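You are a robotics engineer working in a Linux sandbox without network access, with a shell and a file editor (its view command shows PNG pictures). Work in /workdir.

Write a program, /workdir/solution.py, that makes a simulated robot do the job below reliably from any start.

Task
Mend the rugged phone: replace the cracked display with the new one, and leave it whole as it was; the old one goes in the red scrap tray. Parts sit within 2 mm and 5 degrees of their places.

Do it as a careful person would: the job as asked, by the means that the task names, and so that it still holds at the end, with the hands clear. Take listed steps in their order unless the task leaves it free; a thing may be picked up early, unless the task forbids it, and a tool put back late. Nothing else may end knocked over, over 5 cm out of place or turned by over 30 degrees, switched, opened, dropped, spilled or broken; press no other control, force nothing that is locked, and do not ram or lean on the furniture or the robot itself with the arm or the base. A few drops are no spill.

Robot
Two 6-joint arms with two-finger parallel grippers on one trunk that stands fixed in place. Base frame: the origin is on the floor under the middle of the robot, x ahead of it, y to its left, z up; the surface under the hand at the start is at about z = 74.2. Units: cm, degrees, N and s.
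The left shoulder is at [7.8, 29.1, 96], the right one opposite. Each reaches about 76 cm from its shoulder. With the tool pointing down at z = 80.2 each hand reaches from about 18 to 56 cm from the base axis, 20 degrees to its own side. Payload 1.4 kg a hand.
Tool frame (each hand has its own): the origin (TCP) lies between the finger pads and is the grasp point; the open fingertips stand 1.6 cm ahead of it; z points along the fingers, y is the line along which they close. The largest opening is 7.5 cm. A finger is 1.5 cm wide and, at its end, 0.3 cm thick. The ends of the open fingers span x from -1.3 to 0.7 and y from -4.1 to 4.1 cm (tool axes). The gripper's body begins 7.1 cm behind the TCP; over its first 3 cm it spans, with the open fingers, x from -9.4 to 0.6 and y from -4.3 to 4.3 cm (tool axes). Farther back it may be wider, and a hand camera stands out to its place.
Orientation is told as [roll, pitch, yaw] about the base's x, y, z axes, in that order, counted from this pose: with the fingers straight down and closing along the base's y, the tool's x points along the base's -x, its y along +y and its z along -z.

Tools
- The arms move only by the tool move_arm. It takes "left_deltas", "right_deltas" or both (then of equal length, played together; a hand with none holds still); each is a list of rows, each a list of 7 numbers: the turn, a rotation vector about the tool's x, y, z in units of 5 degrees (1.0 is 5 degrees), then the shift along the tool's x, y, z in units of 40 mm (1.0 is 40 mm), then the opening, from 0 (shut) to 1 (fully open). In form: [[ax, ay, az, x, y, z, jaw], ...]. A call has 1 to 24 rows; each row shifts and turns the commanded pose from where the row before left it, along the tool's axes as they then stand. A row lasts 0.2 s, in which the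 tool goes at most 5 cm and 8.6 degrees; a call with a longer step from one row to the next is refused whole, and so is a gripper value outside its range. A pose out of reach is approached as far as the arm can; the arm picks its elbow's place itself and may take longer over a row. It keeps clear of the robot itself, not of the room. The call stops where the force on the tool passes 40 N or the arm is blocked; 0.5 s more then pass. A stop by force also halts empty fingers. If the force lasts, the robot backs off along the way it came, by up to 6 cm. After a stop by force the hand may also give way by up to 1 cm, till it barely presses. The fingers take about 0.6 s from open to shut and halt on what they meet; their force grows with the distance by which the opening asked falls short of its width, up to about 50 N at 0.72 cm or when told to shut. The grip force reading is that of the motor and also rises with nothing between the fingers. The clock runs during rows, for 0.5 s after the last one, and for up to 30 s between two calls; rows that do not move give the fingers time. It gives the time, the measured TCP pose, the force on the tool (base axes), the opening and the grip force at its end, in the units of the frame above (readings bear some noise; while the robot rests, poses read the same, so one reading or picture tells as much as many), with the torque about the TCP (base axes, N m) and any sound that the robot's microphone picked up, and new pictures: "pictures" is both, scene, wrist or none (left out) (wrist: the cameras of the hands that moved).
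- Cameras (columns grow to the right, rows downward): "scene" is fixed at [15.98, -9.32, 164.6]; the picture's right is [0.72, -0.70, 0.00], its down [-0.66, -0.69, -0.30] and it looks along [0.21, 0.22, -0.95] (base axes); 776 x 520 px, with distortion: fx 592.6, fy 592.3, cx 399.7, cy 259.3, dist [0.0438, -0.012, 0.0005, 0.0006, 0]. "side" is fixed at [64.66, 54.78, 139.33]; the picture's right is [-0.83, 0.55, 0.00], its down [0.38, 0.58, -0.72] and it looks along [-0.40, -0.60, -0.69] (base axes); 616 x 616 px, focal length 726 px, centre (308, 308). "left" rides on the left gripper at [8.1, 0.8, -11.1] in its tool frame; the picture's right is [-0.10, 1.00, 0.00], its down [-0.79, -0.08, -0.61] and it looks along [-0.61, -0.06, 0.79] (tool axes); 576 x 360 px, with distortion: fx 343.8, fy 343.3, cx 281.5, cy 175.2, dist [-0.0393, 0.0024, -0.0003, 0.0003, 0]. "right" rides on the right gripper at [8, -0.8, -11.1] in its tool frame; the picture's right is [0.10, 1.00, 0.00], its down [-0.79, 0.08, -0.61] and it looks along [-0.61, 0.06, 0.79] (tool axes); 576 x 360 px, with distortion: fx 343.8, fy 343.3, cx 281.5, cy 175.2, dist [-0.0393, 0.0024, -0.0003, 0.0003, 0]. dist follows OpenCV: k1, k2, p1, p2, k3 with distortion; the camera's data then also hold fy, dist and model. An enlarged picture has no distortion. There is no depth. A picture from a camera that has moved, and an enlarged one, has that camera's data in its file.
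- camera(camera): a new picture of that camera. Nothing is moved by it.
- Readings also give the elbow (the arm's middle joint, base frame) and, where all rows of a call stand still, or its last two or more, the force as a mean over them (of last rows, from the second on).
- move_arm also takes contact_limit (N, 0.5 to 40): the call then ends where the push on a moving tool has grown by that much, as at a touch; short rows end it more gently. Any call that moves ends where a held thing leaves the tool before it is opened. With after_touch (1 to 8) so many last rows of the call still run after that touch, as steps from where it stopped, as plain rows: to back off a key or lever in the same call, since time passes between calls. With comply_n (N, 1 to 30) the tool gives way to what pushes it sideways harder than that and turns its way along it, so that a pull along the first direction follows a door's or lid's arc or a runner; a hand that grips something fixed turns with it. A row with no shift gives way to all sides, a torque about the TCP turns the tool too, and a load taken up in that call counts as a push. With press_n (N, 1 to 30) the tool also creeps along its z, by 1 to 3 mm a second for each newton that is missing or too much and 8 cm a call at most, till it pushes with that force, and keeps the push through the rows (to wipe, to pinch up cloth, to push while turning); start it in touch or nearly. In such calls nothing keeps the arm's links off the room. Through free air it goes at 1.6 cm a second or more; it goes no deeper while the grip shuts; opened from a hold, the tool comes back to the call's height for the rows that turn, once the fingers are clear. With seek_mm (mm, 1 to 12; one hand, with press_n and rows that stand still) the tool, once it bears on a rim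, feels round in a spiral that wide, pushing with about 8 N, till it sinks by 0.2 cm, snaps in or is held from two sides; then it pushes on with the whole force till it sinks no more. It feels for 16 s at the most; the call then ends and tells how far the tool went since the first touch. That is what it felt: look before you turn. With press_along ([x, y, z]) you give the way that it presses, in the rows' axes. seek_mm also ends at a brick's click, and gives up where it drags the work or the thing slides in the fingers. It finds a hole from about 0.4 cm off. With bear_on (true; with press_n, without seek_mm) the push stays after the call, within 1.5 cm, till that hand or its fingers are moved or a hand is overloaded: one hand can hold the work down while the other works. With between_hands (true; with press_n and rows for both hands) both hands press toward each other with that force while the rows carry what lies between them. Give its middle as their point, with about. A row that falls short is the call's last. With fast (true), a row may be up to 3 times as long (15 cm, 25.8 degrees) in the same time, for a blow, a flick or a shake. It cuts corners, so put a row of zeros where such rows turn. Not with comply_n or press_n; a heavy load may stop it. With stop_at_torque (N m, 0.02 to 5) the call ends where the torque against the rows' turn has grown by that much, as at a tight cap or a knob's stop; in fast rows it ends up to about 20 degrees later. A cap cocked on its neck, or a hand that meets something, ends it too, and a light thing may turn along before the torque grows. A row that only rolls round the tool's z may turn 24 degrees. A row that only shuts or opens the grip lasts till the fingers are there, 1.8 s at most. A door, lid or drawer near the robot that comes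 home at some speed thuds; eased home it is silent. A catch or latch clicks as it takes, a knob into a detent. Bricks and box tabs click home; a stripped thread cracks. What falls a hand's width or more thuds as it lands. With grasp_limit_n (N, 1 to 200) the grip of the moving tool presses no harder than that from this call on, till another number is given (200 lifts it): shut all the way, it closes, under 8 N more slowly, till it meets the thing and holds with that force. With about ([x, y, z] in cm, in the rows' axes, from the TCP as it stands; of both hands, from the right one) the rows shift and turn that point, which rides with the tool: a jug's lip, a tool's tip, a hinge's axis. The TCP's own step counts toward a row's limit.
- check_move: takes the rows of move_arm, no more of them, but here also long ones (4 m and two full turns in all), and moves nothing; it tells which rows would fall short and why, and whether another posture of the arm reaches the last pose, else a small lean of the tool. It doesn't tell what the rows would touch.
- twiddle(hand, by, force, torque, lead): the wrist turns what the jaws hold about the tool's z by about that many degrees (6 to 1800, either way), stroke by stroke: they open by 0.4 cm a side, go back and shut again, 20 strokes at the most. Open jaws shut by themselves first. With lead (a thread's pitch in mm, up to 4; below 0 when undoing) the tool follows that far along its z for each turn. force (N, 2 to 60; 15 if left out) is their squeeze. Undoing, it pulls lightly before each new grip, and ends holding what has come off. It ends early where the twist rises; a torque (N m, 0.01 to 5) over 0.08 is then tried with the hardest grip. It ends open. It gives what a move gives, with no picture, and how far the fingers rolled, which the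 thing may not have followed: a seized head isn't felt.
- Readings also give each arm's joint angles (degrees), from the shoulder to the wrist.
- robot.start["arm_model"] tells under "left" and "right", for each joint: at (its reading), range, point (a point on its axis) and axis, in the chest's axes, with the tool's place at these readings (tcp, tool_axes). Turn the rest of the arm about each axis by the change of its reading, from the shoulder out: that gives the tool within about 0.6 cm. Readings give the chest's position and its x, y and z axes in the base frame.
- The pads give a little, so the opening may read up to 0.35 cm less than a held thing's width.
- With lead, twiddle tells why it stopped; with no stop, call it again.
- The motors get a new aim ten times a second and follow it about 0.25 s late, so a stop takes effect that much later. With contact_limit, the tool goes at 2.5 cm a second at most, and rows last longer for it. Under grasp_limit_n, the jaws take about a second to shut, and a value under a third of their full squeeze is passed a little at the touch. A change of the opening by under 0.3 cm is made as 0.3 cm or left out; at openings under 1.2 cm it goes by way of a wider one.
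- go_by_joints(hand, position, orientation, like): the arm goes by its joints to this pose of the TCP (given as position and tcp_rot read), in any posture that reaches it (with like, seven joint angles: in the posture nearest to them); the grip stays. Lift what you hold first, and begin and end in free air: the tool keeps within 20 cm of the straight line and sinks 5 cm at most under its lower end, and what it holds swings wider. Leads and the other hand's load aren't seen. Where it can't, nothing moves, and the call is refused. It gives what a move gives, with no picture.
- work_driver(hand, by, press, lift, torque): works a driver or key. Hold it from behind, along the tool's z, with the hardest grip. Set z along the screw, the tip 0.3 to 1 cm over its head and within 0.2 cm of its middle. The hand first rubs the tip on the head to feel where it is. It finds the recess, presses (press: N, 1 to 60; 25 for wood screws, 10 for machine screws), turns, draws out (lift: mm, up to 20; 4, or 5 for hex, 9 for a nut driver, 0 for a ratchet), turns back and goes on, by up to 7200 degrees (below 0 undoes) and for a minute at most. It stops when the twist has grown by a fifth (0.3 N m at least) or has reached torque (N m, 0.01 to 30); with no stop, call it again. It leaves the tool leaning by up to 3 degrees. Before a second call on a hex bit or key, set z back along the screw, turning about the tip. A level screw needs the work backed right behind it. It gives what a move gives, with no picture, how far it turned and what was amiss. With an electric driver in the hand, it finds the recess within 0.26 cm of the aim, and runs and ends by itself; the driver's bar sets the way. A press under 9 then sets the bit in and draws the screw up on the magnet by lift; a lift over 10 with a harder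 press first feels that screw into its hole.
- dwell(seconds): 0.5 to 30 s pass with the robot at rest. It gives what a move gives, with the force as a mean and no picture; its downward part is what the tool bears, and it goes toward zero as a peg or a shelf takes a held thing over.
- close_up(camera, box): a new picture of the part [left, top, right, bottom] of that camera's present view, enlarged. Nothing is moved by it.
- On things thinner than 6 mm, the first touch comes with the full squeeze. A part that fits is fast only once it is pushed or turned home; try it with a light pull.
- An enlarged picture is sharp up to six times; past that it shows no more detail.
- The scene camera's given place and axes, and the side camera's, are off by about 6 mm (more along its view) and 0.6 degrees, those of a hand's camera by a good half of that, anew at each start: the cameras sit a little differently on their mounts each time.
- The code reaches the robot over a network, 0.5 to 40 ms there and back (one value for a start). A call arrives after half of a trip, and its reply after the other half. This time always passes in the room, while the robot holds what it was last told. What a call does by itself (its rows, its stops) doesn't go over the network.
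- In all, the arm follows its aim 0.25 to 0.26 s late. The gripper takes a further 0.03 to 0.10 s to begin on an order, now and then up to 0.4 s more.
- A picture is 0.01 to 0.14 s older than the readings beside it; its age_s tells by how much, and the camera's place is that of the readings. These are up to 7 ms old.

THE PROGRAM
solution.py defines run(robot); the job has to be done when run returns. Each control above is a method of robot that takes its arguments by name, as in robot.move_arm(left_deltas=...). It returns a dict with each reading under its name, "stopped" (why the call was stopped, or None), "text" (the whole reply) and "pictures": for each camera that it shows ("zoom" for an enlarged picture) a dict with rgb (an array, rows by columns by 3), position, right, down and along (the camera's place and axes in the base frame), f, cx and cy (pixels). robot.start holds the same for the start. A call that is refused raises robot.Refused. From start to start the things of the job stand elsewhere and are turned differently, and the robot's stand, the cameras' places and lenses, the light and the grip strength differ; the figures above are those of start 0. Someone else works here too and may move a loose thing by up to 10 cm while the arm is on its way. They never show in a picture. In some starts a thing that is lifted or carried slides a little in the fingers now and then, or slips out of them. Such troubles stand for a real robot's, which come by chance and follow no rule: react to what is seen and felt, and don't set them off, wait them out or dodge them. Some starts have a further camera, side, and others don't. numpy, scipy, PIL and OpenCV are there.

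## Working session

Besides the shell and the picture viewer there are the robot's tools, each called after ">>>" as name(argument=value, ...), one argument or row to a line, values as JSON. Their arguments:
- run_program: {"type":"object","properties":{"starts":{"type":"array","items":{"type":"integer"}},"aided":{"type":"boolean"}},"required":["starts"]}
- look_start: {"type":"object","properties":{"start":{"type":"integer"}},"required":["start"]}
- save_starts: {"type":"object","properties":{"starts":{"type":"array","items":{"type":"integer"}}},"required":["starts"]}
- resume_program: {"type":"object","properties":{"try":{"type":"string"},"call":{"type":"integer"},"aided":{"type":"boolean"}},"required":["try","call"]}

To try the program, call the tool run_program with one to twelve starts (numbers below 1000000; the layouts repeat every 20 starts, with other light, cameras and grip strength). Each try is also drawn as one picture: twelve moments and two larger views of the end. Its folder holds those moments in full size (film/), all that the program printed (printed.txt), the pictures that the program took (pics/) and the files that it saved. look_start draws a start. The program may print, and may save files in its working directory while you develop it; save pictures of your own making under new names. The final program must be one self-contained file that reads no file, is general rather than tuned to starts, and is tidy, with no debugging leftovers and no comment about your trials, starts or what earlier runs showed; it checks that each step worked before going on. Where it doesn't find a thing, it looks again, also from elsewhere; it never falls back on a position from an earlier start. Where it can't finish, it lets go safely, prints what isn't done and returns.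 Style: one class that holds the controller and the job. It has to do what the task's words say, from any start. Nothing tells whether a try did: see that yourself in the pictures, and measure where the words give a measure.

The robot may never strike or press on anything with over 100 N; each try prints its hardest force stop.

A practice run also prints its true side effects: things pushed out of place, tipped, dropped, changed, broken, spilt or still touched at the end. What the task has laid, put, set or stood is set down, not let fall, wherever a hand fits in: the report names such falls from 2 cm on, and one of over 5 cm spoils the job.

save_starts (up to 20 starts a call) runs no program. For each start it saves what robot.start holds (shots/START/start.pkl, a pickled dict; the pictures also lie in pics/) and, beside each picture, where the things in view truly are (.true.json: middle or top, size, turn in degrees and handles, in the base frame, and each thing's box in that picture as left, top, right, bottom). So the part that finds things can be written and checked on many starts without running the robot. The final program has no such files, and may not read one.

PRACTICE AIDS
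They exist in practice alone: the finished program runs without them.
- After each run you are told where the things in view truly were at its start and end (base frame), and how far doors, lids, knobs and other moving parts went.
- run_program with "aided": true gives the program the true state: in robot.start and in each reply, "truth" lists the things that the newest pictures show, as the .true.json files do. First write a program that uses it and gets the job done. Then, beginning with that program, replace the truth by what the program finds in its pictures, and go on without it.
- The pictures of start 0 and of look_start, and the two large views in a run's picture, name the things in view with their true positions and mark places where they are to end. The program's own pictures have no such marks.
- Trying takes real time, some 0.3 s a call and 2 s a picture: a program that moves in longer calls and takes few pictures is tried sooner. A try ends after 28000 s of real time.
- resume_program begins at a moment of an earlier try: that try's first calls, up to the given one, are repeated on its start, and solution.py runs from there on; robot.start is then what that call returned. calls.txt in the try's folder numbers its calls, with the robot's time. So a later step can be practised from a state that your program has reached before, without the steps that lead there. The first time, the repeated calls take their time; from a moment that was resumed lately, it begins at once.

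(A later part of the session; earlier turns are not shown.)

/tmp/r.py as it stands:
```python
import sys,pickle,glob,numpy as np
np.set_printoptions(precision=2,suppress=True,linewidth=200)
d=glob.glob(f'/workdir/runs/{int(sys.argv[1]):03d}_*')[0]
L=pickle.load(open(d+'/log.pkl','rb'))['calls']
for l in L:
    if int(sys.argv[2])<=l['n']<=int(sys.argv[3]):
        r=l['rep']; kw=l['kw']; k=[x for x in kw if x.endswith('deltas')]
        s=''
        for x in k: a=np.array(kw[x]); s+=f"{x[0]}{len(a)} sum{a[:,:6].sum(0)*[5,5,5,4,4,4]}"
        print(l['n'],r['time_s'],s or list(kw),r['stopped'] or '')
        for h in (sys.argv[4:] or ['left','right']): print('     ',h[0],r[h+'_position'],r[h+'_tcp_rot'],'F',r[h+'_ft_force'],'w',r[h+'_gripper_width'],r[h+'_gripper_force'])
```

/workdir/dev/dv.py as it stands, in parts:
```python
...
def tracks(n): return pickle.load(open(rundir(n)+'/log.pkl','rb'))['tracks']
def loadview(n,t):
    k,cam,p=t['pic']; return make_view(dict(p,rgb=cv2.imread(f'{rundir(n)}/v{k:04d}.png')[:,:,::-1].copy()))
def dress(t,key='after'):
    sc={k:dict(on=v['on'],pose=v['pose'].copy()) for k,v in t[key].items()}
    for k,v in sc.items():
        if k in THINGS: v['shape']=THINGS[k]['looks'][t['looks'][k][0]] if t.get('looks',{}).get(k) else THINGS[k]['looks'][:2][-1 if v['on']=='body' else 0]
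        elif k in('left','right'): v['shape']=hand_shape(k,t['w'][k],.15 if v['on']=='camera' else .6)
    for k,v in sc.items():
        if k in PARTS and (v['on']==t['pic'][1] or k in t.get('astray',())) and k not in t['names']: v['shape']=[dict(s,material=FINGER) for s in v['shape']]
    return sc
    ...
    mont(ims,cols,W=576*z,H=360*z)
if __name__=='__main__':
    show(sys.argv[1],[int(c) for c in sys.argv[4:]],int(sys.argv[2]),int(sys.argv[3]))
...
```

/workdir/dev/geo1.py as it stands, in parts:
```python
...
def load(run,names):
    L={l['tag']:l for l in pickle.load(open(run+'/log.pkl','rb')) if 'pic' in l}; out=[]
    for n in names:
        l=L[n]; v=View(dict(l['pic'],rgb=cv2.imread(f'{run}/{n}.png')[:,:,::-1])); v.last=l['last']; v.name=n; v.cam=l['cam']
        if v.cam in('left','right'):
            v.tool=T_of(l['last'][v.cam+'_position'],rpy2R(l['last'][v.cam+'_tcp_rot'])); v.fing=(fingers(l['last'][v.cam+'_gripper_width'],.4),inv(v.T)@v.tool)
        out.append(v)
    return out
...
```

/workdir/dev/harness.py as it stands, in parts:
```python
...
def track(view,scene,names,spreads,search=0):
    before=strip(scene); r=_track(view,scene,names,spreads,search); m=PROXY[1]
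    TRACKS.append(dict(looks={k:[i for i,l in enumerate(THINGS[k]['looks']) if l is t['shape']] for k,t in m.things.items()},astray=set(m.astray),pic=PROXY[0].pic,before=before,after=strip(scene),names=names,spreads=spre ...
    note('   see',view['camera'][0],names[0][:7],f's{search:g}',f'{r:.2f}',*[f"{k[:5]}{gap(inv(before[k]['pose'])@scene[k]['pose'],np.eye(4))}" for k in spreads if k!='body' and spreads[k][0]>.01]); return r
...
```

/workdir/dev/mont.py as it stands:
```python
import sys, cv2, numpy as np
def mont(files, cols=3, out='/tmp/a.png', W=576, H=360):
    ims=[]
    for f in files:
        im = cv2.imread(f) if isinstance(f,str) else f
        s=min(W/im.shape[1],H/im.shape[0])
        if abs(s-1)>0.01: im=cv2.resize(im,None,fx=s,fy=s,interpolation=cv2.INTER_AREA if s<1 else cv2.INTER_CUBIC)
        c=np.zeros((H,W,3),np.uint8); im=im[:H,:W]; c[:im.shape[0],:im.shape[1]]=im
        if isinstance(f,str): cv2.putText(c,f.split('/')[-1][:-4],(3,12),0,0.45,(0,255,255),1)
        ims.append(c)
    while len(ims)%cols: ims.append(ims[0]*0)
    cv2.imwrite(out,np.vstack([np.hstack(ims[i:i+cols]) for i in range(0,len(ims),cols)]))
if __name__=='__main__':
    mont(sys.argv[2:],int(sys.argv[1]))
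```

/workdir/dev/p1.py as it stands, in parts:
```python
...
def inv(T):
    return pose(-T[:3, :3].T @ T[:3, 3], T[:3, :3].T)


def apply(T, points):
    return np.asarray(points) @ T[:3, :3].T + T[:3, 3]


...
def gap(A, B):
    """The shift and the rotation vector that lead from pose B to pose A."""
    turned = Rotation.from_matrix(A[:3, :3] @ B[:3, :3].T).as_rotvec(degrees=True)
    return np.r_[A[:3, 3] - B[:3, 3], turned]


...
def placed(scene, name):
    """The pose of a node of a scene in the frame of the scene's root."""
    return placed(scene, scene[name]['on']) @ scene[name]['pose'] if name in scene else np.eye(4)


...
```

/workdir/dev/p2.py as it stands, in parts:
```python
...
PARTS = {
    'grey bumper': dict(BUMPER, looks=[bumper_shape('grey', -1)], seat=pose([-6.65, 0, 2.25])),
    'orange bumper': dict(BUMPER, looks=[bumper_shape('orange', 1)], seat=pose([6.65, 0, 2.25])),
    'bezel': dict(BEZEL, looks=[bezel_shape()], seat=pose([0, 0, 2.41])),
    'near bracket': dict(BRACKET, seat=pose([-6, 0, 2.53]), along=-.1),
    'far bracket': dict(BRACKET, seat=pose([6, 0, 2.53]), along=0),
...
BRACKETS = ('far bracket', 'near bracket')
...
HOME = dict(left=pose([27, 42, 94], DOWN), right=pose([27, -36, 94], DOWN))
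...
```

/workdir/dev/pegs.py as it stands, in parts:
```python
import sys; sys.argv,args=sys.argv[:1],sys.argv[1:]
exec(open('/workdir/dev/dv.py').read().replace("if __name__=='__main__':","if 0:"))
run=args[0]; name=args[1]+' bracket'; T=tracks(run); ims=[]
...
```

View /tmp/a.png

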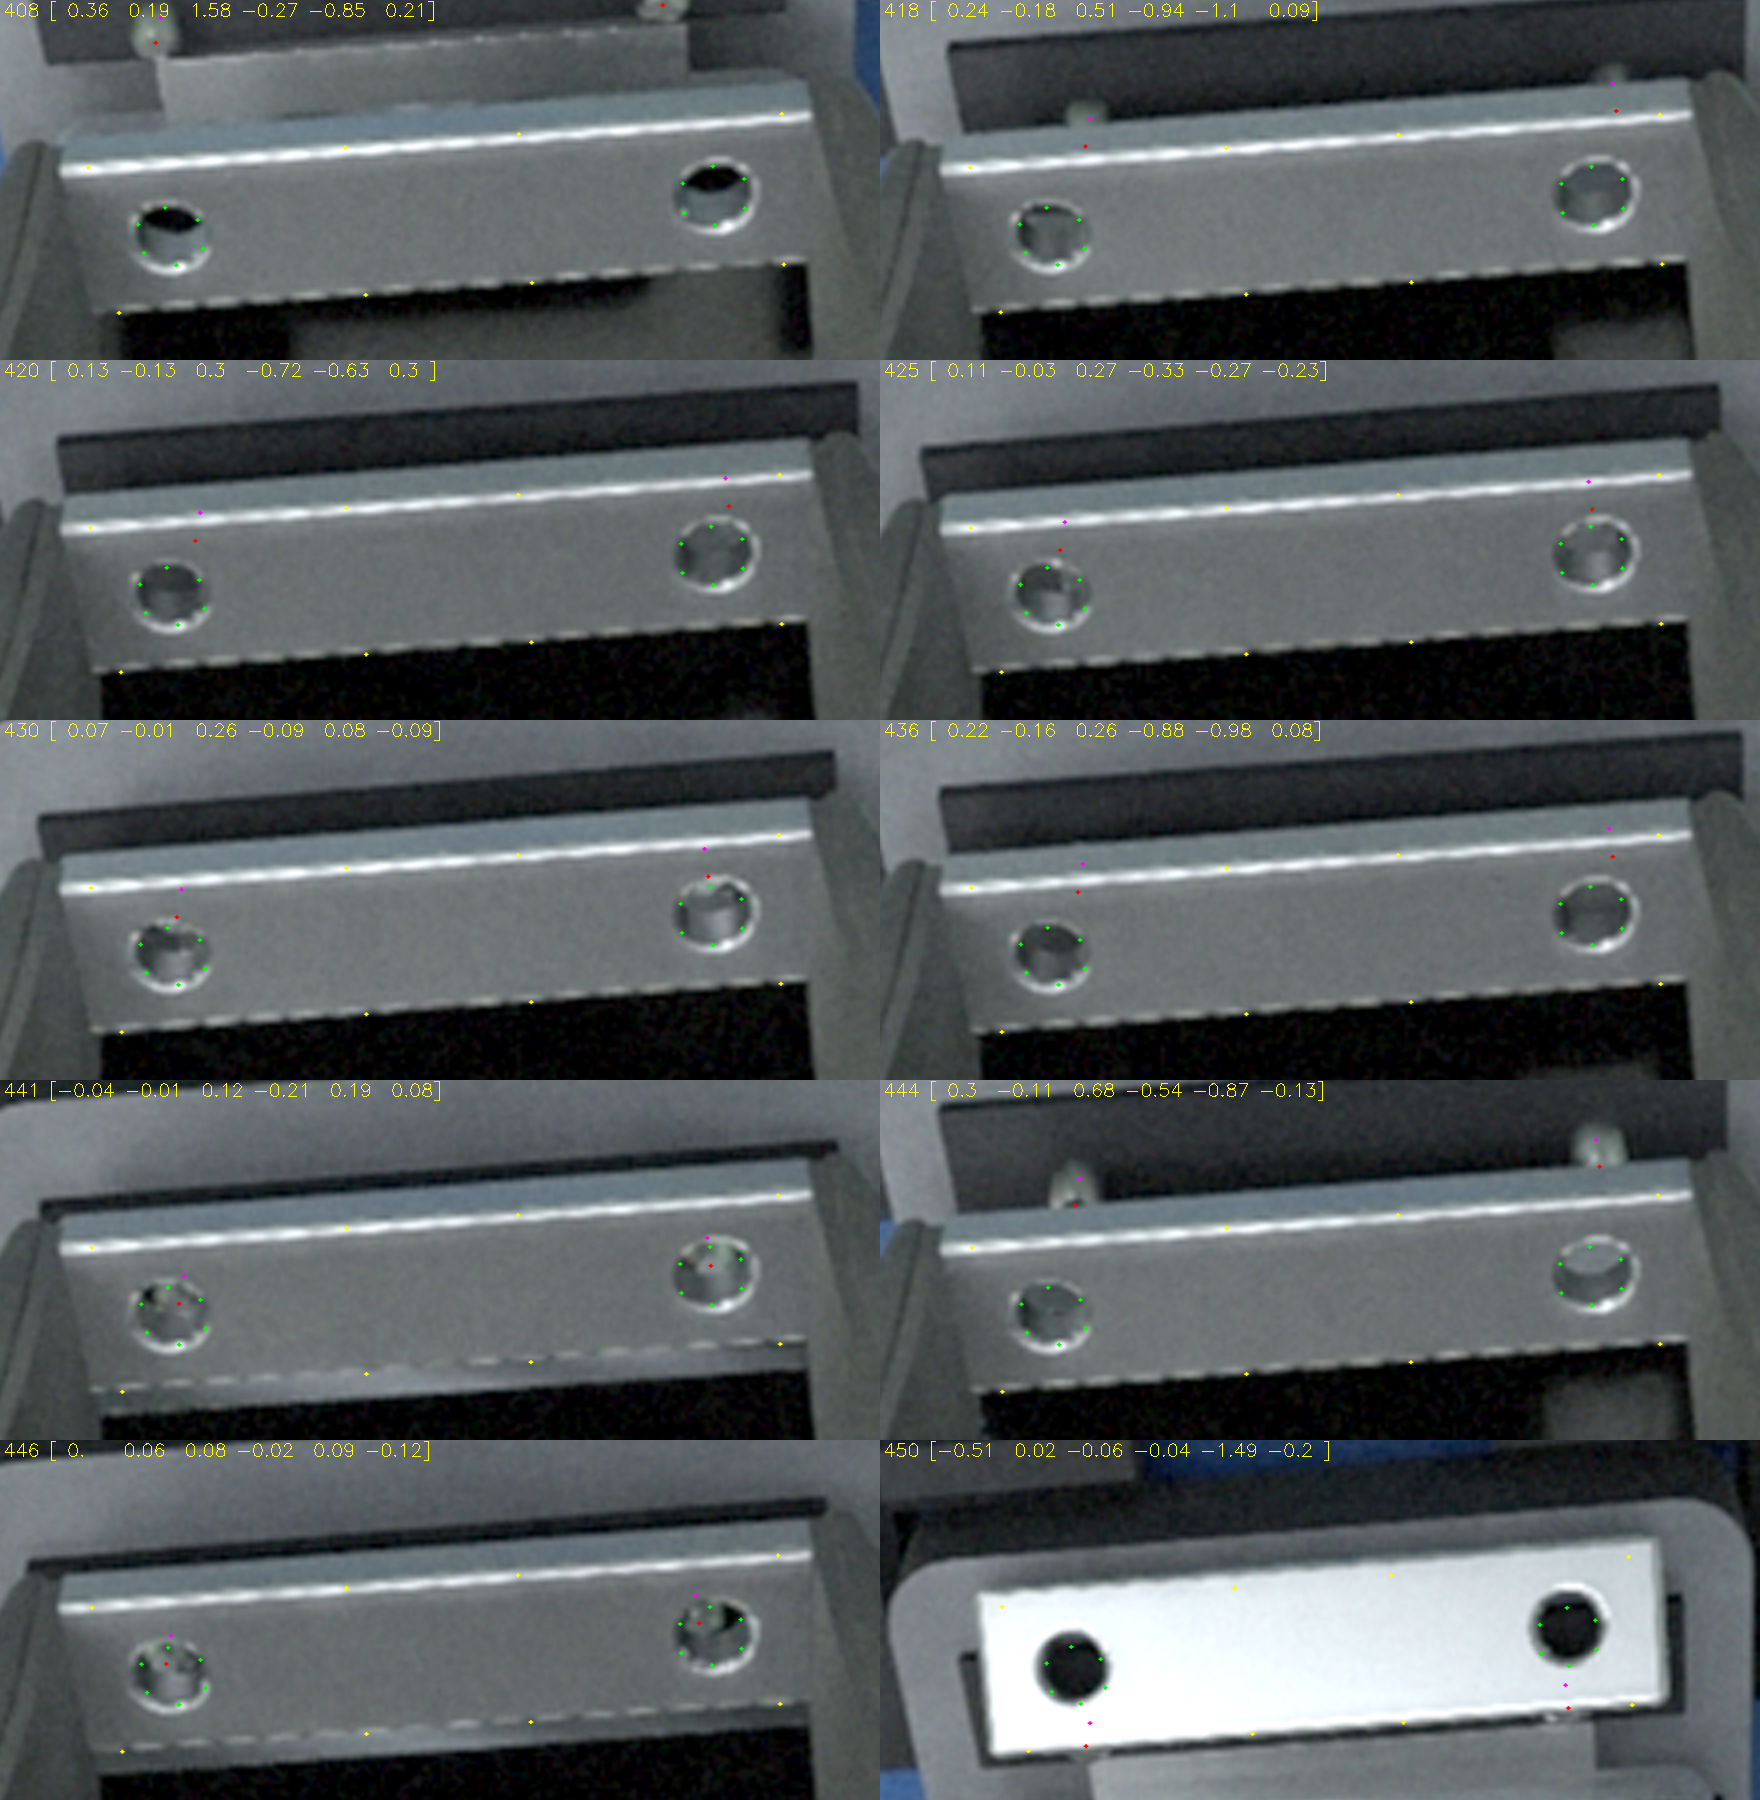

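```bash
cd /workdir; cat dev/r.py; python3 dev/r.py 52:84 436 451; python3 dev/fr.py 52:84 left 436 451; python3 dev/r.py 52:83 378 387;  python3 dev/fr.py 52:83 left 378 387
```

```text
import sys,pickle,glob,numpy as np
np.set_printoptions(precision=2,suppress=True,linewidth=200)
a=sys.argv[1].split(':'); d=glob.glob(f'/workdir/runs/{int(a[0]):03d}_start'+(a[1] if a[1:] else '*'))[0]
L=pickle.load(open(d+'/log.pkl','rb'))['calls']
for l in L:
    if int(sys.argv[2])<=l['n']<=int(sys.argv[3]):
        r=l['rep']; kw=l['kw']; k=[x for x in kw if x.endswith('deltas')]
        s=''
        for x in k: a=np.array(kw[x]); s+=f"{x[0]}{len(a)} sum{a[:,:6].sum(0)*[5,5,5,4,4,4]}"
        print(l['n'],r['time_s'],s or list(kw),r['stopped'] or '')
        for h in (sys.argv[4:] or ['left','right']): print('     ',h[0],r[h+'_position'],r[h+'_tcp_rot'],'F',r[h+'_ft_force'],'w',r[h+'_gripper_width'],r[h+'_gripper_force'])
437 528.0 l2 sum[ 1.71 -4.52  0.75 -1.55 -1.25 -3.17] 
      l [31.96, 8.89, 79.51] [-3.2, -1.4, -0.2] F [-0.3, 0.4, -2.6] w 4.3 21.0
      r [27.3, -36.5, 95.06] [-1.2, -2.2, 0.0] F [0.7, -0.7, -0.7] w 6.3 0.1
438 528.8 ['hand', 'position', 'orientation', 'like'] 
      l [31.76, 8.98, 79.19] [-3.1, -0.7, -0.2] F [-1.2, 0.4, 0.7] w 4.3 21.3
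      r [27.3, -36.5, 95.06] [-1.2, -2.2, 0.0] F [0.4, 0.3, 0.6] w 6.3 0.1
440 531.0 l7 sum[-1.76  1.06 -0.12  0.33  0.63  1.02] 
      l [31.58, 9.16, 78.68] [-2.5, 0.0, -0.1] F [-1.4, 0.1, 5.8] w 4.3 20.9
      r [27.3, -36.5, 95.06] [-1.2, -2.2, 0.0] F [-0.2, 0.0, -0.2] w 6.3 0.1
442 532.4 l3 sum[ 1.95 -5.22  1.19 -1.48 -0.61 -2.88] 
      l [32.02, 9.06, 79.48] [-2.9, -1.5, -0.4] F [1.9, -1.9, -1.8] w 4.3 20.9
      r [27.3, -36.5, 95.06] [-1.2, -2.2, 0.0] F [0.1, 0.4, 1.0] w 6.3 0.0
443 533.2 ['hand', 'position', 'orientation', 'like'] 
      l [31.83, 9.08, 79.17] [-2.9, -0.8, -0.3] F [0.0, 0.9, 0.7] w 4.3 21.5
      r [27.3, -36.5, 95.06] [-1.2, -2.2, 0.0] F [-0.4, -1.2, -0.1] w 6.3 0.0
445 535.4 l7 sum[-1.72  1.   -0.18  0.32  0.57  1.01] 
      l [31.58, 9.21, 78.65] [-2.3, -0.1, -0.3] F [-2.0, 1.3, 6.4] w 4.31 20.9
      r [27.3, -36.5, 95.06] [-1.2, -2.2, 0.1] F [-0.3, -0.8, 0.0] w 6.3 0.0
447 536.2 l1 sum[ 1.4  -2.17  0.11 -0.62 -0.5  -1.38] 
      l [31.67, 9.21, 78.73] [-2.4, -0.2, -0.3] F [1.4, -1.9, 1.9] w 4.3 21.4
      r [27.3, -36.5, 95.06] [-1.2, -2.2, 0.0] F [-0.6, 0.1, 0.9] w 6.3 0.1
448 537.6 l3 sum[-0. -0. -0.  0.  0.  0.] 
      l [31.65, 9.23, 78.73] [-2.4, -0.1, -0.3] F [-0.4, -0.5, 0.0] w 5.7 0.0
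      r [27.3, -36.5, 95.07] [-1.2, -2.2, 0.1] F [0.6, 0.8, -0.7] w 6.3 0.2
449 539.1 l5 sum[ 1.2  -1.88  0.09 -0.87 -0.68 -3.43] 
      l [31.72, 9.24, 80.95] [-2.7, -0.5, -0.2] F [0.0, 0.9, -2.4] w 5.7 0.1
      r [27.29, -36.5, 95.07] [-1.2, -2.2, 0.1] F [0.7, 0.5, -0.6] w 6.3 0.0
451 541.2 l1 sum[-0.85  1.44 -0.17  0.71  0.61  1.1 ] 
      l [31.75, 9.21, 80.92] [-2.7, -0.6, -0.2] F [2.1, -2.4, -0.1] w 5.7 0.1
      r [27.29, -36.5, 95.07] [-1.2, -2.2, 0.1] F [0.1, -0.1, -0.1] w 6.3 0.1
437 2 lead [ 0.51 -1.45 -1.34  0.92  0.88  0.01] moved [ 0.12 -0.76 -0.72  1.23  0.17  0.02]
440 7 lead [ 0.02  2.26  0.15 -0.16 -0.15 -0.04] moved [-0.04  0.96 -0.05  0.    0.11  0.06]
442 3 lead [ 0.03 -1.65  0.19 -0.27  0.6  -0.74] moved [-0.   -1.5  -0.03  0.07  0.49 -0.33]
445 7 lead [-0.09  2.24  0.11 -0.15 -0.1  -0.07] moved [ 0.1   0.93  0.03 -0.05  0.12  0.1 ]
447 1 lead [ 0.06 -0.24  0.2  -0.21 -0.04  0.06] moved [-0.09 -0.09 -0.1   0.05 -0.03 -0.09]
448 3 lead [ 0.1  -0.26  0.22 -0.29  0.02  0.09] moved [-0.03  0.02 -0.02  0.08 -0.06 -0.03]
449 5 lead [ 0.17 -1.48 -1.4   0.82  0.08  0.05] moved [-0.1  -3.16 -1.05  3.71 -0.03  0.  ]
451 1 lead [-0.04 -0.36  0.1  -0.04 -0.07 -0.05] moved [ 0.04  0.04 -0.   -0.12  0.06  0.04]
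378 486.5 ['hand', 'position', 'orientation', 'like'] 
      l [43.79, 9.48, 79.1] [1.9, -1.0, -2.6] F [-1.3, 0.5, -0.4] w 4.29 26.5
      r [27.19, -36.36, 93.97] [-0.3, 0.6, 0.0] F [-0.4, 0.2, -0.4] w 6.31 0.0
379 487.2 ['hand', 'position', 'orientation', 'like'] 
      l [44.01, 9.38, 79.07] [1.6, -1.5, -2.5] F [1.0, -0.2, 0.1] w 4.29 26.3
      r [27.19, -36.36, 93.97] [-0.3, 0.6, 0.0] F [-1.9, -0.2, 0.2] w 6.31 0.1
381 488.7 l4 sum[-1.37  3.08  0.01  1.08  0.43  1.77] 
      l [43.94, 9.44, 78.58] [1.8, -1.1, -2.5] F [-1.5, 0.7, 0.9] w 4.29 26.8
      r [27.2, -36.36, 93.97] [-0.3, 0.6, 0.0] F [-1.0, -0.2, -0.7] w 6.31 0.0
383 490.2 l1 sum[ 0.89 -1.96 -0.1  -0.64 -0.21 -1.38] 
      l [43.98, 9.46, 78.61] [1.8, -1.2, -2.4] F [-1.4, 0.8, 0.0] w 4.29 26.4
      r [27.2, -36.36, 93.97] [-0.3, 0.6, 0.0] F [0.6, 0.0, -0.8] w 6.31 0.1
384 491.5 l3 sum[0. 0. 0. 0. 0. 0.] 
      l [43.99, 9.47, 78.62] [1.8, -1.2, -2.4] F [-1.1, 0.3, -0.4] w 5.7 0.0
      r [27.2, -36.37, 93.97] [-0.3, 0.6, 0.0] F [-0.8, -0.1, -0.1] w 6.31 0.1
385 493.0 l5 sum[ 0.66 -1.51 -0.14 -0.64 -0.13 -3.49] 
      l [43.83, 9.56, 80.3] [1.9, -0.7, -2.4] F [-0.6, -0.2, -1.4] w 5.7 0.0
      r [27.2, -36.37, 93.97] [-0.3, 0.6, 0.0] F [-1.1, 0.5, 0.5] w 6.31 0.2
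387 495.1 l1 sum[-0.79  1.85  0.11  0.72  0.3   1.76] 
      l [43.84, 9.53, 80.27] [1.9, -0.8, -2.5] F [-0.3, -0.1, -0.4] w 5.7 0.0
      r [27.2, -36.37, 93.97] [-0.3, 0.6, 0.0] F [-1.4, 0.8, -0.4] w 6.31 0.0
381 4 lead [ 0.03  1.71  0.17  0.02 -0.09  0.04] moved [-0.02  0.71 -0.09 -0.17  0.02 -0.02]
383 1 lead [ 0.04 -0.13  0.09 -0.12 -0.13 -0.03] moved [-0.04 -0.07  0.04 -0.06  0.04  0.06]
384 3 lead [ 0.05 -0.13  0.12 -0.15 -0.13 -0.02] moved [-0.02  0.   -0.03  0.03 -0.   -0.02]
385 5 lead [ 0.08 -2.   -1.05  0.74 -0.    0.09] moved [-0.05 -1.34 -1.41  3.25 -0.12 -0.05]
387 1 lead [-0.03 -0.22  0.12 -0.1  -0.09  0.04] moved [ 0.05 -0.02  0.09 -0.16  0.04 -0.05]
```

```bash
cd /workdir; cat > solution.py <<'EOF'
import pickle,cv2,numpy as np
def run(robot):
    L={l['n']:l for l in pickle.load(open('/workdir/runs/052_start84/log.pkl','rb'))['calls']}
    k=[0]
    def pic(tag):
        r=robot.close_up(camera='left',box=[130,0,430,190]); cv2.imwrite(f'x{k[0]:02d}.png',r['pictures']['zoom']['rgb'][:,:,::-1]); k[0]+=1
        print(tag,r['left_position'],r['left_gripper_width'],[(t['name'],t['centre'],t['tilt']) for t in (r['truth'] if isinstance(r['truth'],list) else r['truth']['things']) if 'bracket' in t['name']])
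    pic('start'); robot.move_arm(**L[447]['kw']); pic('relaxed')
    print(L[448]['kw'])
    robot.move_arm(**L[448]['kw']); pic('open')
    robot.move_arm(**L[449]['kw']); pic('lift')
EOF
```

```text
(no output)
```

>>> resume_program(
  try="052_start84",
  call=446,
  aided=true,
)

```text
start 84: the program crashed; ended at 536 s after 1 calls; force stops 0; side effects: rp bracket2 is still touched; picture: runs/053_start84/film.png
truly, at the start (base frame, cm): rugged phone body middle [38.0, 9.5, 76.3], turned -90.0 degrees; new display middle [48.0, 22.3, 75.5], turned -112.0 degrees; phone bezel middle [38.0, 9.5, 77.0], turned -90.0 degrees; orange bumper middle [44.6, 9.5, 77.1], turned -90.0 degrees; grey bumper middle [31.3, 9.5, 77.1], turned -90.0 degrees; cracked display middle [38.0, 9.5, 76.8], turned -90.0 degrees; scrap top [38.0, -13.0, 74.6], turned -90.0 degrees; red scrap tray middle [38.0, -13.0, 75.4], turned -90.0 degrees; screen rest middle [48.0, 22.3, 74.7], turned -115.0 degrees; leaflet middle [67.4, 7.6, 87.5], turned -87.0 degrees; purple cloth middle [36.8, -38.2, 75.5], its own corners [[40.0, -31.5, 74.2], [33.8, -36.9, 74.1], [31.2, -48.6, 74.1], [47.6, -37.1, 74.1]], 25% lying open
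truly, at the end (base frame, cm): rugged phone body middle [38.0, 9.5, 76.3], turned -90.0 degrees; new display middle [37.8, 9.5, 76.9], turned -90.0 degrees; display bracket middle [31.8, 9.6, 77.2], turned -90.0 degrees; phone bezel middle [27.9, 26.7, 74.5], turned -90.0 degrees; orange bumper middle [43.8, 33.7, 74.9], turned -90.0 degrees; grey bumper middle [39.3, 33.3, 74.9], turned -90.0 degrees; cracked display middle [37.9, -13.2, 74.8], turned -90.0 degrees; scrap top [38.0, -13.0, 74.6], turned -90.0 degrees; screen rest middle [48.0, 22.3, 74.7], turned -115.0 degrees; purple cloth middle [36.8, -38.2, 75.5], its own corners [[40.0, -31.5, 74.2], [33.8, -36.9, 74.1], [31.2, -48.6, 74.1], [47.6, -37.1, 74.1]], 25% lying open; red scrap tray middle [38.0, -13.0, 75.4], turned -90.0 degrees; leaflet middle [67.4, 7.6, 87.5], turned -87.0 degrees
Traceback (most recent call last):
  File "solution.py", line 8, in run
    pic('start'); robot.move_arm(**L[447]['kw']); pic('relaxed')
    ~~~^^^^^^^^^
  File "solution.py", line 7, in pic
    print(tag,r['left_position'],r['left_gripper_width'],[(t['name'],t['centre'],t['tilt']) for t in (r['truth'] if isinstance(r['truth'],list) else r['truth']['things']) if 'bracket' in t['name']])
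              ~^^^^^^^^^^^^^^^^^
KeyError: 'left_position'
```

```bash
cd /workdir; cat > dev/depth.py <<'EOF'
import sys,re; sys.argv,args=sys.argv[:1],sys.argv[1:]
exec(open('/workdir/dev/dv.py').read().replace("if __name__=='__main__':","if 0:"))
for run in args:
    try: T=tracks(run)
    except Exception as e: print(run,e); continue
    for name in BRACKETS:
        ts=[t for t in T if name in t['after'] and t['names'][0]==name and t['pic'][1]=='left']
        # segments of being held
        for i,t in enumerate(ts):
            if t['after'][name]['on']=='left' and ts[i-1]['after'][name]['on']=='bench':
                j=i
                while j+1<len(ts) and ts[j+1]['after'][name]['on']=='left': j+=1
                if j==i: continue
                d=lambda t,k='after':np.linalg.norm(apply(placed(t[k],name),[0,0,.39]))
                last=ts[j]; P=placed(last['after'],'body')@PARTS[name]['seat']; B=placed(last['after'],name)
                top=apply(B,[0,0,.39]); ray=top/np.linalg.norm(top); zr=(P[:3,:3].T@ray)[2]; off=apply(inv(P),top)-[0,0,.39]
                dtrue=d(last)-off[2]/zr
                pre=[np.round(tt['after'][name]['pose'][2,3]-tt['before'][name]['pose'][2,3],2) for tt in ts[i-3:i]]
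                nxt=ts[j+1] if j+1<len(ts) else None
                aft=gap(inv(PARTS[name]['seat'])@nxt['before'][name]['pose'],np.eye(4))[:2] if nxt and nxt['after'][name]['on']=='body' else None
                print(run,name[:4],t['pic'][0],last['pic'][0],'n',j-i,'dz pre',*pre,'| depth err grasp %.2f hold %.2f last %.2f'%(d(t,'before')-dtrue,d(t)-dtrue,d(last)-dtrue),'x@seat %.2f'%(off[0]-(P[:3,:3].T@ray)[0]*off[2]/zr),'after',aft,'%.2f'%nxt['r'] if nxt else '')
EOF
python3 dev/depth.py 41:22 41:27 41:31 41:32 42:33 42:42 42:51 42:52 47:60 47:62 49:60 49:71 52:80 52:81 52:83 52:84
```

```text
Traceback (most recent call last):
  File "/workdir/dev/depth.py", line 21, in <module>
    print(run,name[:4],t['pic'][0],last['pic'][0],'n',j-i,'dz pre',*pre,'| depth err grasp %.2f hold %.2f last %.2f'%(d(t,'before')-dtrue,d(t)-dtrue,d(last)-dtrue),'x@seat %.2f'%(off[0]-(P[:3,:3].T@ray)[0]*off[2]/zr),'after',aft,'%.2f'%nxt['r'] if nxt else '')
                                                                                                                                                                                                                                     ~~~~~~^~~~~~~~~
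TypeError: must be real number, not dict
```

```bash
cd /workdir; sed -i "s/'%.2f'%nxt\['r'\] if nxt else ''/'%.2f'%nxt['r'] if nxt and not isinstance(nxt['r'],dict) else ''/" dev/depth.py; python3 dev/depth.py 41:22 41:27 41:31 41:32 42:33 42:42 42:51 42:52 47:60 47:62 49:60 49:71 52:80 52:81 52:83 52:84
```

```text
41:27 far  339 546 n 1 dz pre -0.13 0.02 0.01 | depth err grasp 3.43 hold 3.46 last 3.42 x@seat -3.79 after [0.08 0.03] 
42:33 far  338 353 n 6 dz pre -0.4 -0.08 -0.03 | depth err grasp -0.08 hold -0.17 last -0.07 x@seat 0.12 after [-0.03 -0.02] 0.77
42:33 near 380 389 n 4 dz pre -0.37 0.0 0.04 | depth err grasp 0.28 hold 0.24 last 0.30 x@seat -0.29 after [-0.05  0.03] 1.00
49:60 far  376 409 n 14 dz pre -0.09 -0.01 -0.0 | depth err grasp -0.23 hold -0.20 last -0.08 x@seat 0.15 after [-0.03  0.04] 0.74
49:60 near 428 479 n 14 dz pre -0.16 0.0 -0.01 | depth err grasp -0.19 hold -0.26 last -0.12 x@seat 0.11 after [ 0.03 -0.02] 0.93
49:71 far  349 413 n 15 dz pre -0.09 0.01 -0.04 | depth err grasp -0.24 hold -0.21 last -0.15 x@seat 0.16 after [0.05 0.02] 0.75
49:71 near 435 501 n 16 dz pre -0.19 0.02 0.05 | depth err grasp -0.31 hold -0.34 last -0.17 x@seat 0.03 after [-0.02 -0.04] 0.09
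49:71 near 561 574 n 4 dz pre -0.06 0.01 0.04 | depth err grasp 0.06 hold 0.04 last 0.09 x@seat -0.03 after [-0.04 -0.04] 0.98
52:80 far  326 355 n 10 dz pre -0.12 -0.03 0.05 | depth err grasp -0.22 hold -0.21 last 0.00 x@seat 0.14 after [0.04 0.01] 0.83
52:80 near 375 383 n 4 dz pre -0.22 -0.0 -0.02 | depth err grasp 0.12 hold 0.09 last 0.13 x@seat -0.06 after [-0.08 -0.  ] 1.00
52:81 far  371 379 n 4 dz pre -0.13 -0.01 0.1 | depth err grasp -0.06 hold -0.07 last -0.07 x@seat 0.09 after [-0.02  0.02] 1.00
52:81 near 410 417 n 3 dz pre -0.59 -0.02 0.07 | depth err grasp 0.15 hold 0.08 last 0.10 x@seat -0.03 after [-0.06 -0.02] 0.94
52:83 far  362 382 n 9 dz pre -0.15 -0.01 0.0 | depth err grasp -0.15 hold -0.15 last -0.17 x@seat 0.14 after [ 0.28 -0.02] 0.29
52:83 far  457 550 n 34 dz pre 0.05 -0.03 0.04 | depth err grasp 0.09 hold 0.05 last 0.05 x@seat 0.10 after [-0.05 -0.01] 0.74
52:83 near 581 591 n 3 dz pre -0.27 0.01 0.07 | depth err grasp -0.08 hold -0.07 last 0.01 x@seat 0.08 after [ 0.01 -0.05] 0.75
52:84 far  320 378 n 28 dz pre -0.28 -0.07 -0.01 | depth err grasp -0.21 hold -0.20 last -0.11 x@seat 0.14 after [0.02 0.04] 0.71
52:84 near 405 446 n 15 dz pre -0.27 -0.02 -0.03 | depth err grasp -0.20 hold -0.26 last -0.10 x@seat 0.06 after [0.13 0.02] 0.18
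```

```bash
cd /workdir; cat > dev/free.py <<'EOF'
import sys,re; sys.argv,args=sys.argv[:1],sys.argv[1:]
exec(open('/workdir/dev/dv.py').read().replace("if __name__=='__main__':","if 0:"))
name=args[0].replace('_',' '); R=[]
for run in args[1:]:
    T=tracks(run); seen=set(); out=[]
    for t in T:
        if t['names'][0]==name and t['after'][name]['on']=='body' and t['pic'][0] not in seen and t['pic'][1] in HOME and not isinstance(t['r'],dict):
            seen.add(t['pic'][0]); v=loadview(run,t); sc=dress(t)
            r=track(v,sc,[name],{name:[.3,.3,.3,.05,.05,1]})
            off=gap(inv(PARTS[name]['seat'])@sc[name]['pose'],np.eye(4)); print(run,t['pic'][:2],'%.2f'%r,off,'dist %.1f'%np.linalg.norm(placed(sc,name)[:3,3]))
EOF
python3 dev/free.py cracked_display 49:60 49:71 52:80 52:81 52:83 52:84;  python3 dev/free.py new_display 49:60 49:71 52:80 52:81 52:83 52:84; python3 dev/free.py near_bracket 49:60 52:80 52:81 52:83 52:84
```

```text
49:60 (280, 'right') 0.97 [ 0.08 -0.04 -0.14 -0.05 -0.01  0.37] dist 19.5
49:60 (282, 'right') 0.97 [ 0.09 -0.04 -0.15 -0.08 -0.06  0.33] dist 19.0
49:60 (288, 'right') 0.89 [-0.01  0.06  0.03 -0.1  -0.17  0.47] dist 17.7
49:71 (253, 'right') 0.58 [-0.03  0.13  0.09  0.02  0.05 -0.57] dist 19.5
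49:71 (255, 'right') 0.63 [ 0.07  0.14  0.06  0.05  0.05 -0.45] dist 18.3
49:71 (267, 'right') 0.57 [ 0.13 -0.25 -0.06  0.1  -0.    0.01] dist 17.5
52:80 (244, 'right') 0.89 [ 0.03 -0.01 -0.08 -0.06 -0.05  0.05] dist 20.8
52:80 (246, 'right') 0.84 [-0.06  0.04  0.05 -0.05 -0.12  0.14] dist 18.6
52:80 (253, 'right') 0.82 [-0.08  0.12  0.08 -0.05 -0.19 -0.44] dist 18.0
52:81 (263, 'right') 0.86 [-0.02  0.07  0.17 -0.13 -0.05  0.39] dist 19.3
52:81 (265, 'right') 0.91 [ 0.04  0.08  0.02 -0.15 -0.12  0.75] dist 18.4
52:81 (274, 'right') 0.92 [ 0.05  0.09 -0.01 -0.14 -0.16  0.92] dist 17.3
52:83 (262, 'right') 0.93 [ 0.07  0.03 -0.07 -0.01  0.08  0.02] dist 19.1
52:83 (264, 'right') 0.64 [-0.05  0.15  0.1   0.06  0.02 -0.1 ] dist 17.4
52:83 (272, 'right') 0.67 [-0.07  0.12  0.11  0.07  0.03 -0.18] dist 16.9
52:84 (234, 'right') 0.97 [ 0.05  0.01 -0.06 -0.13  0.04  0.22] dist 18.5
52:84 (236, 'right') 0.89 [ 0.06  0.01 -0.07 -0.2  -0.    0.2 ] dist 18.2
52:84 (246, 'right') 0.80 [ 0.06  0.   -0.06 -0.23 -0.13  0.38] dist 17.3
49:60 (356, 'left') 1.00 [ 0.04  0.02 -0.14 -0.   -0.17 -0.11] dist 18.3
49:71 (329, 'left') 1.00 [ 0.05  0.02 -0.14 -0.01 -0.17  0.01] dist 18.7
52:80 (306, 'left') 1.00 [ 0.02 -0.   -0.11  0.04 -0.12 -0.17] dist 18.6
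52:81 (345, 'left') 1.00 [ 0.02 -0.02 -0.12  0.05 -0.01 -0.13] dist 19.0
52:83 (334, 'left') 1.00 [-0.06  0.    0.01 -0.   -0.03 -0.11] dist 18.9
52:84 (293, 'left') 1.00 [-0.04  0.02 -0.06  0.03  0.21 -0.11] dist 18.7
49:60 (222, 'left') 0.89 [ 0.06 -0.01 -0.05  0.03 -0.02 -0.05] dist 16.9
49:60 (224, 'left') 0.95 [ 0.09 -0.01 -0.04  0.01 -0.03 -0.03] dist 15.8
49:60 (230, 'left') 0.86 [ 0.07 -0.01 -0.06 -0.01 -0.05 -0.02] dist 14.9
49:60 (483, 'left') 0.97 [ 0.06 -0.02 -0.05  0.07 -0.03 -0.63] dist 16.8
52:80 (195, 'left') 0.95 [ 0.06 -0.02 -0.05  0.03 -0.04  0.02] dist 17.6
52:80 (197, 'left') 0.95 [ 0.09 -0.03 -0.05  0.02 -0.06  0.04] dist 16.2
52:80 (201, 'left') 0.91 [ 0.09 -0.03 -0.06  0.02 -0.06 -0.15] dist 15.3
52:80 (387, 'left') 0.99 [-0.08 -0.   -0.01  0.03  0.05  0.03] dist 16.9
52:80 (396, 'left') 1.00 [-0.08  0.   -0.01  0.03  0.1  -0.02] dist 17.3
52:80 (405, 'left') 0.98 [-0.09 -0.    0.    0.03  0.14 -0.04] dist 17.4
52:80 (414, 'left') 0.95 [-0.09  0.    0.01  0.03  0.19 -0.02] dist 17.3
52:80 (423, 'left') 0.99 [-0.08 -0.   -0.01  0.05  0.23 -0.04] dist 17.4
52:80 (432, 'left') 1.00 [-0.08 -0.   -0.02  0.07  0.29  0.02] dist 17.4
52:80 (441, 'left') 1.00 [-0.07 -0.   -0.03  0.1   0.34 -0.08] dist 17.4
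52:80 (450, 'left') 0.96 [-0.08  0.   -0.02  0.12  0.39  0.05] dist 17.4
52:80 (459, 'left') 1.00 [-0.09 -0.    0.01  0.13  0.45 -0.07] dist 17.3
52:81 (203, 'left') 0.98 [-0.01  0.01 -0.04  0.03 -0.01 -0.12] dist 18.1
52:81 (205, 'left') 0.93 [-0.02  0.01 -0.01  0.05 -0.01 -0.18] dist 16.3
52:81 (214, 'left') 0.89 [ 0.02  0.01 -0.06  0.06 -0.01 -0.16] dist 15.5
52:81 (421, 'left') 0.95 [-0.08 -0.02  0.01 -0.02 -0.    0.2 ] dist 17.2
52:83 (208, 'left') 0.89 [ 0.01  0.01 -0.02  0.03 -0.02 -0.08] dist 18.0
52:83 (210, 'left') 0.94 [ 0.01  0.01 -0.02  0.03 -0.03  0.05] dist 16.4
52:83 (213, 'left') 0.91 [ 0.04  0.01 -0.09  0.1  -0.04 -0.08] dist 15.7
52:83 (595, 'left') 0.79 [ 0.03 -0.05 -0.01  0.07 -0.01 -0.62] dist 17.7
52:84 (183, 'left') 0.89 [ 0.01  0.   -0.03  0.02 -0.    0.  ] dist 17.4
52:84 (185, 'left') 0.86 [ 0.02 -0.   -0.04  0.03 -0.    0.07] dist 16.1
52:84 (190, 'left') 0.86 [ 0.04 -0.   -0.05  0.03 -0.    0.08] dist 15.3
52:84 (450, 'left') 0.60 [-0.52  0.01 -0.06 -0.    0.03 -0.03] dist 17.1
```

```bash
cd /workdir; cat > solution.py <<'EOF'
import pickle,cv2,numpy as np,time
def run(robot):
    for box in ([130,0,430,190],[270,140,302,160],[280,146,288,151],[280,100,288,105]):
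        t=time.time(); r=robot.close_up(camera='left',box=box); p=r['pictures']['zoom']
        print(box,time.time()-t,p['rgb'].shape,{k:v for k,v in p.items() if k!='rgb'}); print(r['truth'])
EOF
```

```text
(no output)
```

>>> resume_program(
  try="052_start84",
  call=446,
  aided=true,
)

```text
start 84: the program ran to its end; ended at 536 s after 4 calls; force stops 0; side effects: rp bracket2 is still touched; picture: runs/054_start84/film.png
truly, at the start (base frame, cm): rugged phone body middle [38.0, 9.5, 76.3], turned -90.0 degrees; new display middle [48.0, 22.3, 75.5], turned -112.0 degrees; phone bezel middle [38.0, 9.5, 77.0], turned -90.0 degrees; orange bumper middle [44.6, 9.5, 77.1], turned -90.0 degrees; grey bumper middle [31.3, 9.5, 77.1], turned -90.0 degrees; cracked display middle [38.0, 9.5, 76.8], turned -90.0 degrees; scrap top [38.0, -13.0, 74.6], turned -90.0 degrees; red scrap tray middle [38.0, -13.0, 75.4], turned -90.0 degrees; screen rest middle [48.0, 22.3, 74.7], turned -115.0 degrees; leaflet middle [67.4, 7.6, 87.5], turned -87.0 degrees; purple cloth middle [36.8, -38.2, 75.5], its own corners [[40.0, -31.5, 74.2], [33.8, -36.9, 74.1], [31.2, -48.6, 74.1], [47.6, -37.1, 74.1]], 25% lying open
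truly, at the end (base frame, cm): rugged phone body middle [38.0, 9.5, 76.3], turned -90.0 degrees; new display middle [37.8, 9.5, 76.9], turned -90.0 degrees; display bracket middle [44.0, 9.6, 76.9], turned -90.0 degrees; display bracket middle [31.8, 9.6, 77.2], turned -90.0 degrees; phone bezel middle [27.9, 26.7, 74.5], turned -90.0 degrees; orange bumper middle [43.8, 33.7, 74.9], turned -90.0 degrees; grey bumper middle [39.3, 33.3, 74.9], turned -90.0 degrees; cracked display middle [37.9, -13.2, 74.8], turned -90.0 degrees; scrap top [38.0, -13.0, 74.6], turned -90.0 degrees; screen rest middle [48.0, 22.3, 74.7], turned -115.0 degrees; purple cloth middle [36.8, -38.2, 75.5], its own corners [[40.0, -31.5, 74.2], [33.8, -36.9, 74.1], [31.2, -48.6, 74.1], [47.6, -37.1, 74.1]], 25% lying open; red scrap tray middle [38.0, -13.0, 75.4], turned -90.0 degrees; leaflet middle [67.4, 7.6, 87.5], turned -87.0 degrees
, -36.9, 74.1], [31.2, -48.6, 74.1], [47.6, -37.1, 74.1]], 'lies_open': 0.25}, {'name': 'red scrap tray', 'centre': [38.0, -13.0, 75.4], 'size': [11.0, 16.0, 2.4], 'yaw': -90.0, 'tilt': 0, 'foot_top_z': [74.2, 76.6]}, {'name': 'leaflet', 'centre': [67.4, 7.6, 87.5], 'size': [42.0, 19.3, 26.5], 'yaw': -87.0, 'tilt': 0, 'foot_top_z': [74.2, 100.7]}]
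[280, 100, 288, 105] 0.5301010608673096 (358, 576, 3) {'position': array([23.57, 10.52, 89.72]), 'right': array([ 0.1034,  0.9939, -0.04  ]), 'down': array([ 0.7864, -0.057 ,  0.615 ]), 'along': array([ 0.609 , -0.0951, -0.7875]), 'f': 5071.4, 'cx': 250.8, 'cy': 1240.2, 'age_s': 0.129}
[{'name': 'rugged phone body', 'centre': [38.0, 9.5, 76.3], 'size': [5.7, 14.4, 1.5], 'yaw': -90.0, 'tilt': 0, 'foot_top_z': [75.6, 77.1]}, {'name': 'new display', 'centre': [37.8, 9.5, 76.9], 'size': [5.0, 11.3, 0.5], 'yaw': -90.0, 'tilt': 1, 'foot_top_z': [76.6, 77.2]}, {'name': 'display bracket', 'centre': [44.0, 9.6, 76.9], 'size': [4.4, 1.1, 0.4], 'yaw': -90.0, 'tilt': 0, 'foot_top_z': [76.7, 77.1]}, {'name': 'display bracket', 'centre': [31.8, 9.6, 77.2], 'size': [4.4, 1.1, 0.4], 'yaw': -90.0, 'tilt': 0, 'foot_top_z': [77.1, 77.4]}, {'name': 'phone bezel', 'centre': [27.9, 26.7, 74.5], 'size': [6.0, 14.4, 0.7], 'yaw': -90.0, 'tilt': 0, 'foot_top_z': [74.2, 74.9]}, {'name': 'orange bumper', 'centre': [43.8, 33.7, 74.9], 'size': [6.6, 1.7, 1.4], 'yaw': -90.0, 'tilt': 0, 'foot_top_z': [74.2, 75.6]}, {'name': 'grey bumper', 'centre': [39.3, 33.3, 74.9], 'size': [6.6, 1.7, 1.4], 'yaw': -90.0, 'tilt': 0, 'foot_top_z': [74.2, 75.6]}, {'name': 'cracked display', 'centre': [37.9, -13.2, 74.8], 'size': [5.0, 11.3, 0.5], 'yaw': -90.0, 'tilt': 0, 'foot_top_z': [74.6, 75.1]}, {'name': 'scrap', 'top': [38.0, -13.0, 74.6], 'size': [10.4, 15.4], 'yaw': -90.0}, {'name': 'screen rest', 'centre': [48.0, 22.3, 74.7], 'size': [4.0, 6.8, 1.1], 'yaw': -115.0, 'tilt': 0, 'foot_top_z': [74.2, 75.3]}, {'name': 'purple cloth', 'centre': [36.8, -38.2, 75.5], 'corners': [[31.2, -48.6, 74.1], [36.9, -49.6, 74.1], [47.6, -37.1, 74.1], [33.5, -29.2, 75.2]], 'top_z': 79.0, 'own_corners': [[40.0, -31.5, 74.2], [33.8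, -36.9, 74.1], [31.2, -48.6, 74.1], [47.6, -37.1, 74.1]], 'lies_open': 0.25}, {'name': 'red scrap tray', 'centre': [38.0, -13.0, 75.4], 'size': [11.0, 16.0, 2.4], 'yaw': -90.0, 'tilt': 0, 'foot_top_z': [74.2, 76.6]}, {'name': 'leaflet', 'centre': [67.4, 7.6, 87.5], 'size': [42.0, 19.3, 26.5], 'yaw': -87.0, 'tilt': 0, 'foot_top_z': [74.2, 100.7]}]
```

```bash
cd /workdir; ls runs/054_start84 runs/054_start84/pics; ls runs/052_start84/pics | head -5; ls runs/052_start84/pics | wc -l; cat runs/054_start84/pics/*.json | head -c 1500
```

```text
runs/054_start84:
calls.txt
film
film.png
pics
printed.txt
solution.py

runs/054_start84/pics:
492_zoom.json
492_zoom.png
493_zoom.json
493_zoom.png
494_zoom.json
494_zoom.png
495_zoom.json
495_zoom.png
496_zoom.json
496_zoom.png
000_left.json
000_left.png
000_right.json
000_right.png
000_scene.json
332
{"position": [23.56, 10.51, 89.71], "right": [0.1039, 0.9938, -0.0401], "down": [0.7863, -0.0573, 0.6152], "along": [0.6091, -0.0955, -0.7874], "f": 636.8, "cx": 290.9, "cy": 330.6, "age_s": 0.115}{"position": [23.56, 10.51, 89.71], "right": [0.1039, 0.9938, -0.04], "down": [0.7863, -0.0574, 0.6151], "along": [0.609, -0.0954, -0.7874], "f": 636.8, "cx": 290.9, "cy": 330.6, "age_s": 0.098}{"position": [23.56, 10.51, 89.72], "right": [0.1038, 0.9938, -0.04], "down": [0.7863, -0.0573, 0.6151], "along": [0.609, -0.0953, -0.7874], "f": 5071.4, "cx": 222.0, "cy": 550.9, "age_s": 0.105}{"position": [23.56, 10.52, 89.72], "right": [0.1037, 0.9939, -0.04], "down": [0.7864, -0.0573, 0.6151], "along": [0.609, -0.0952, -0.7874], "f": 5071.4, "cx": 250.8, "cy": 559.3, "age_s": 0.112}{"position": [23.57, 10.52, 89.72], "right": [0.1034, 0.9939, -0.04], "down": [0.7864, -0.057, 0.615], "along": [0.609, -0.0951, -0.7875], "f": 5071.4, "cx": 250.8,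 "cy": 1240.2, "age_s": 0.129}
```

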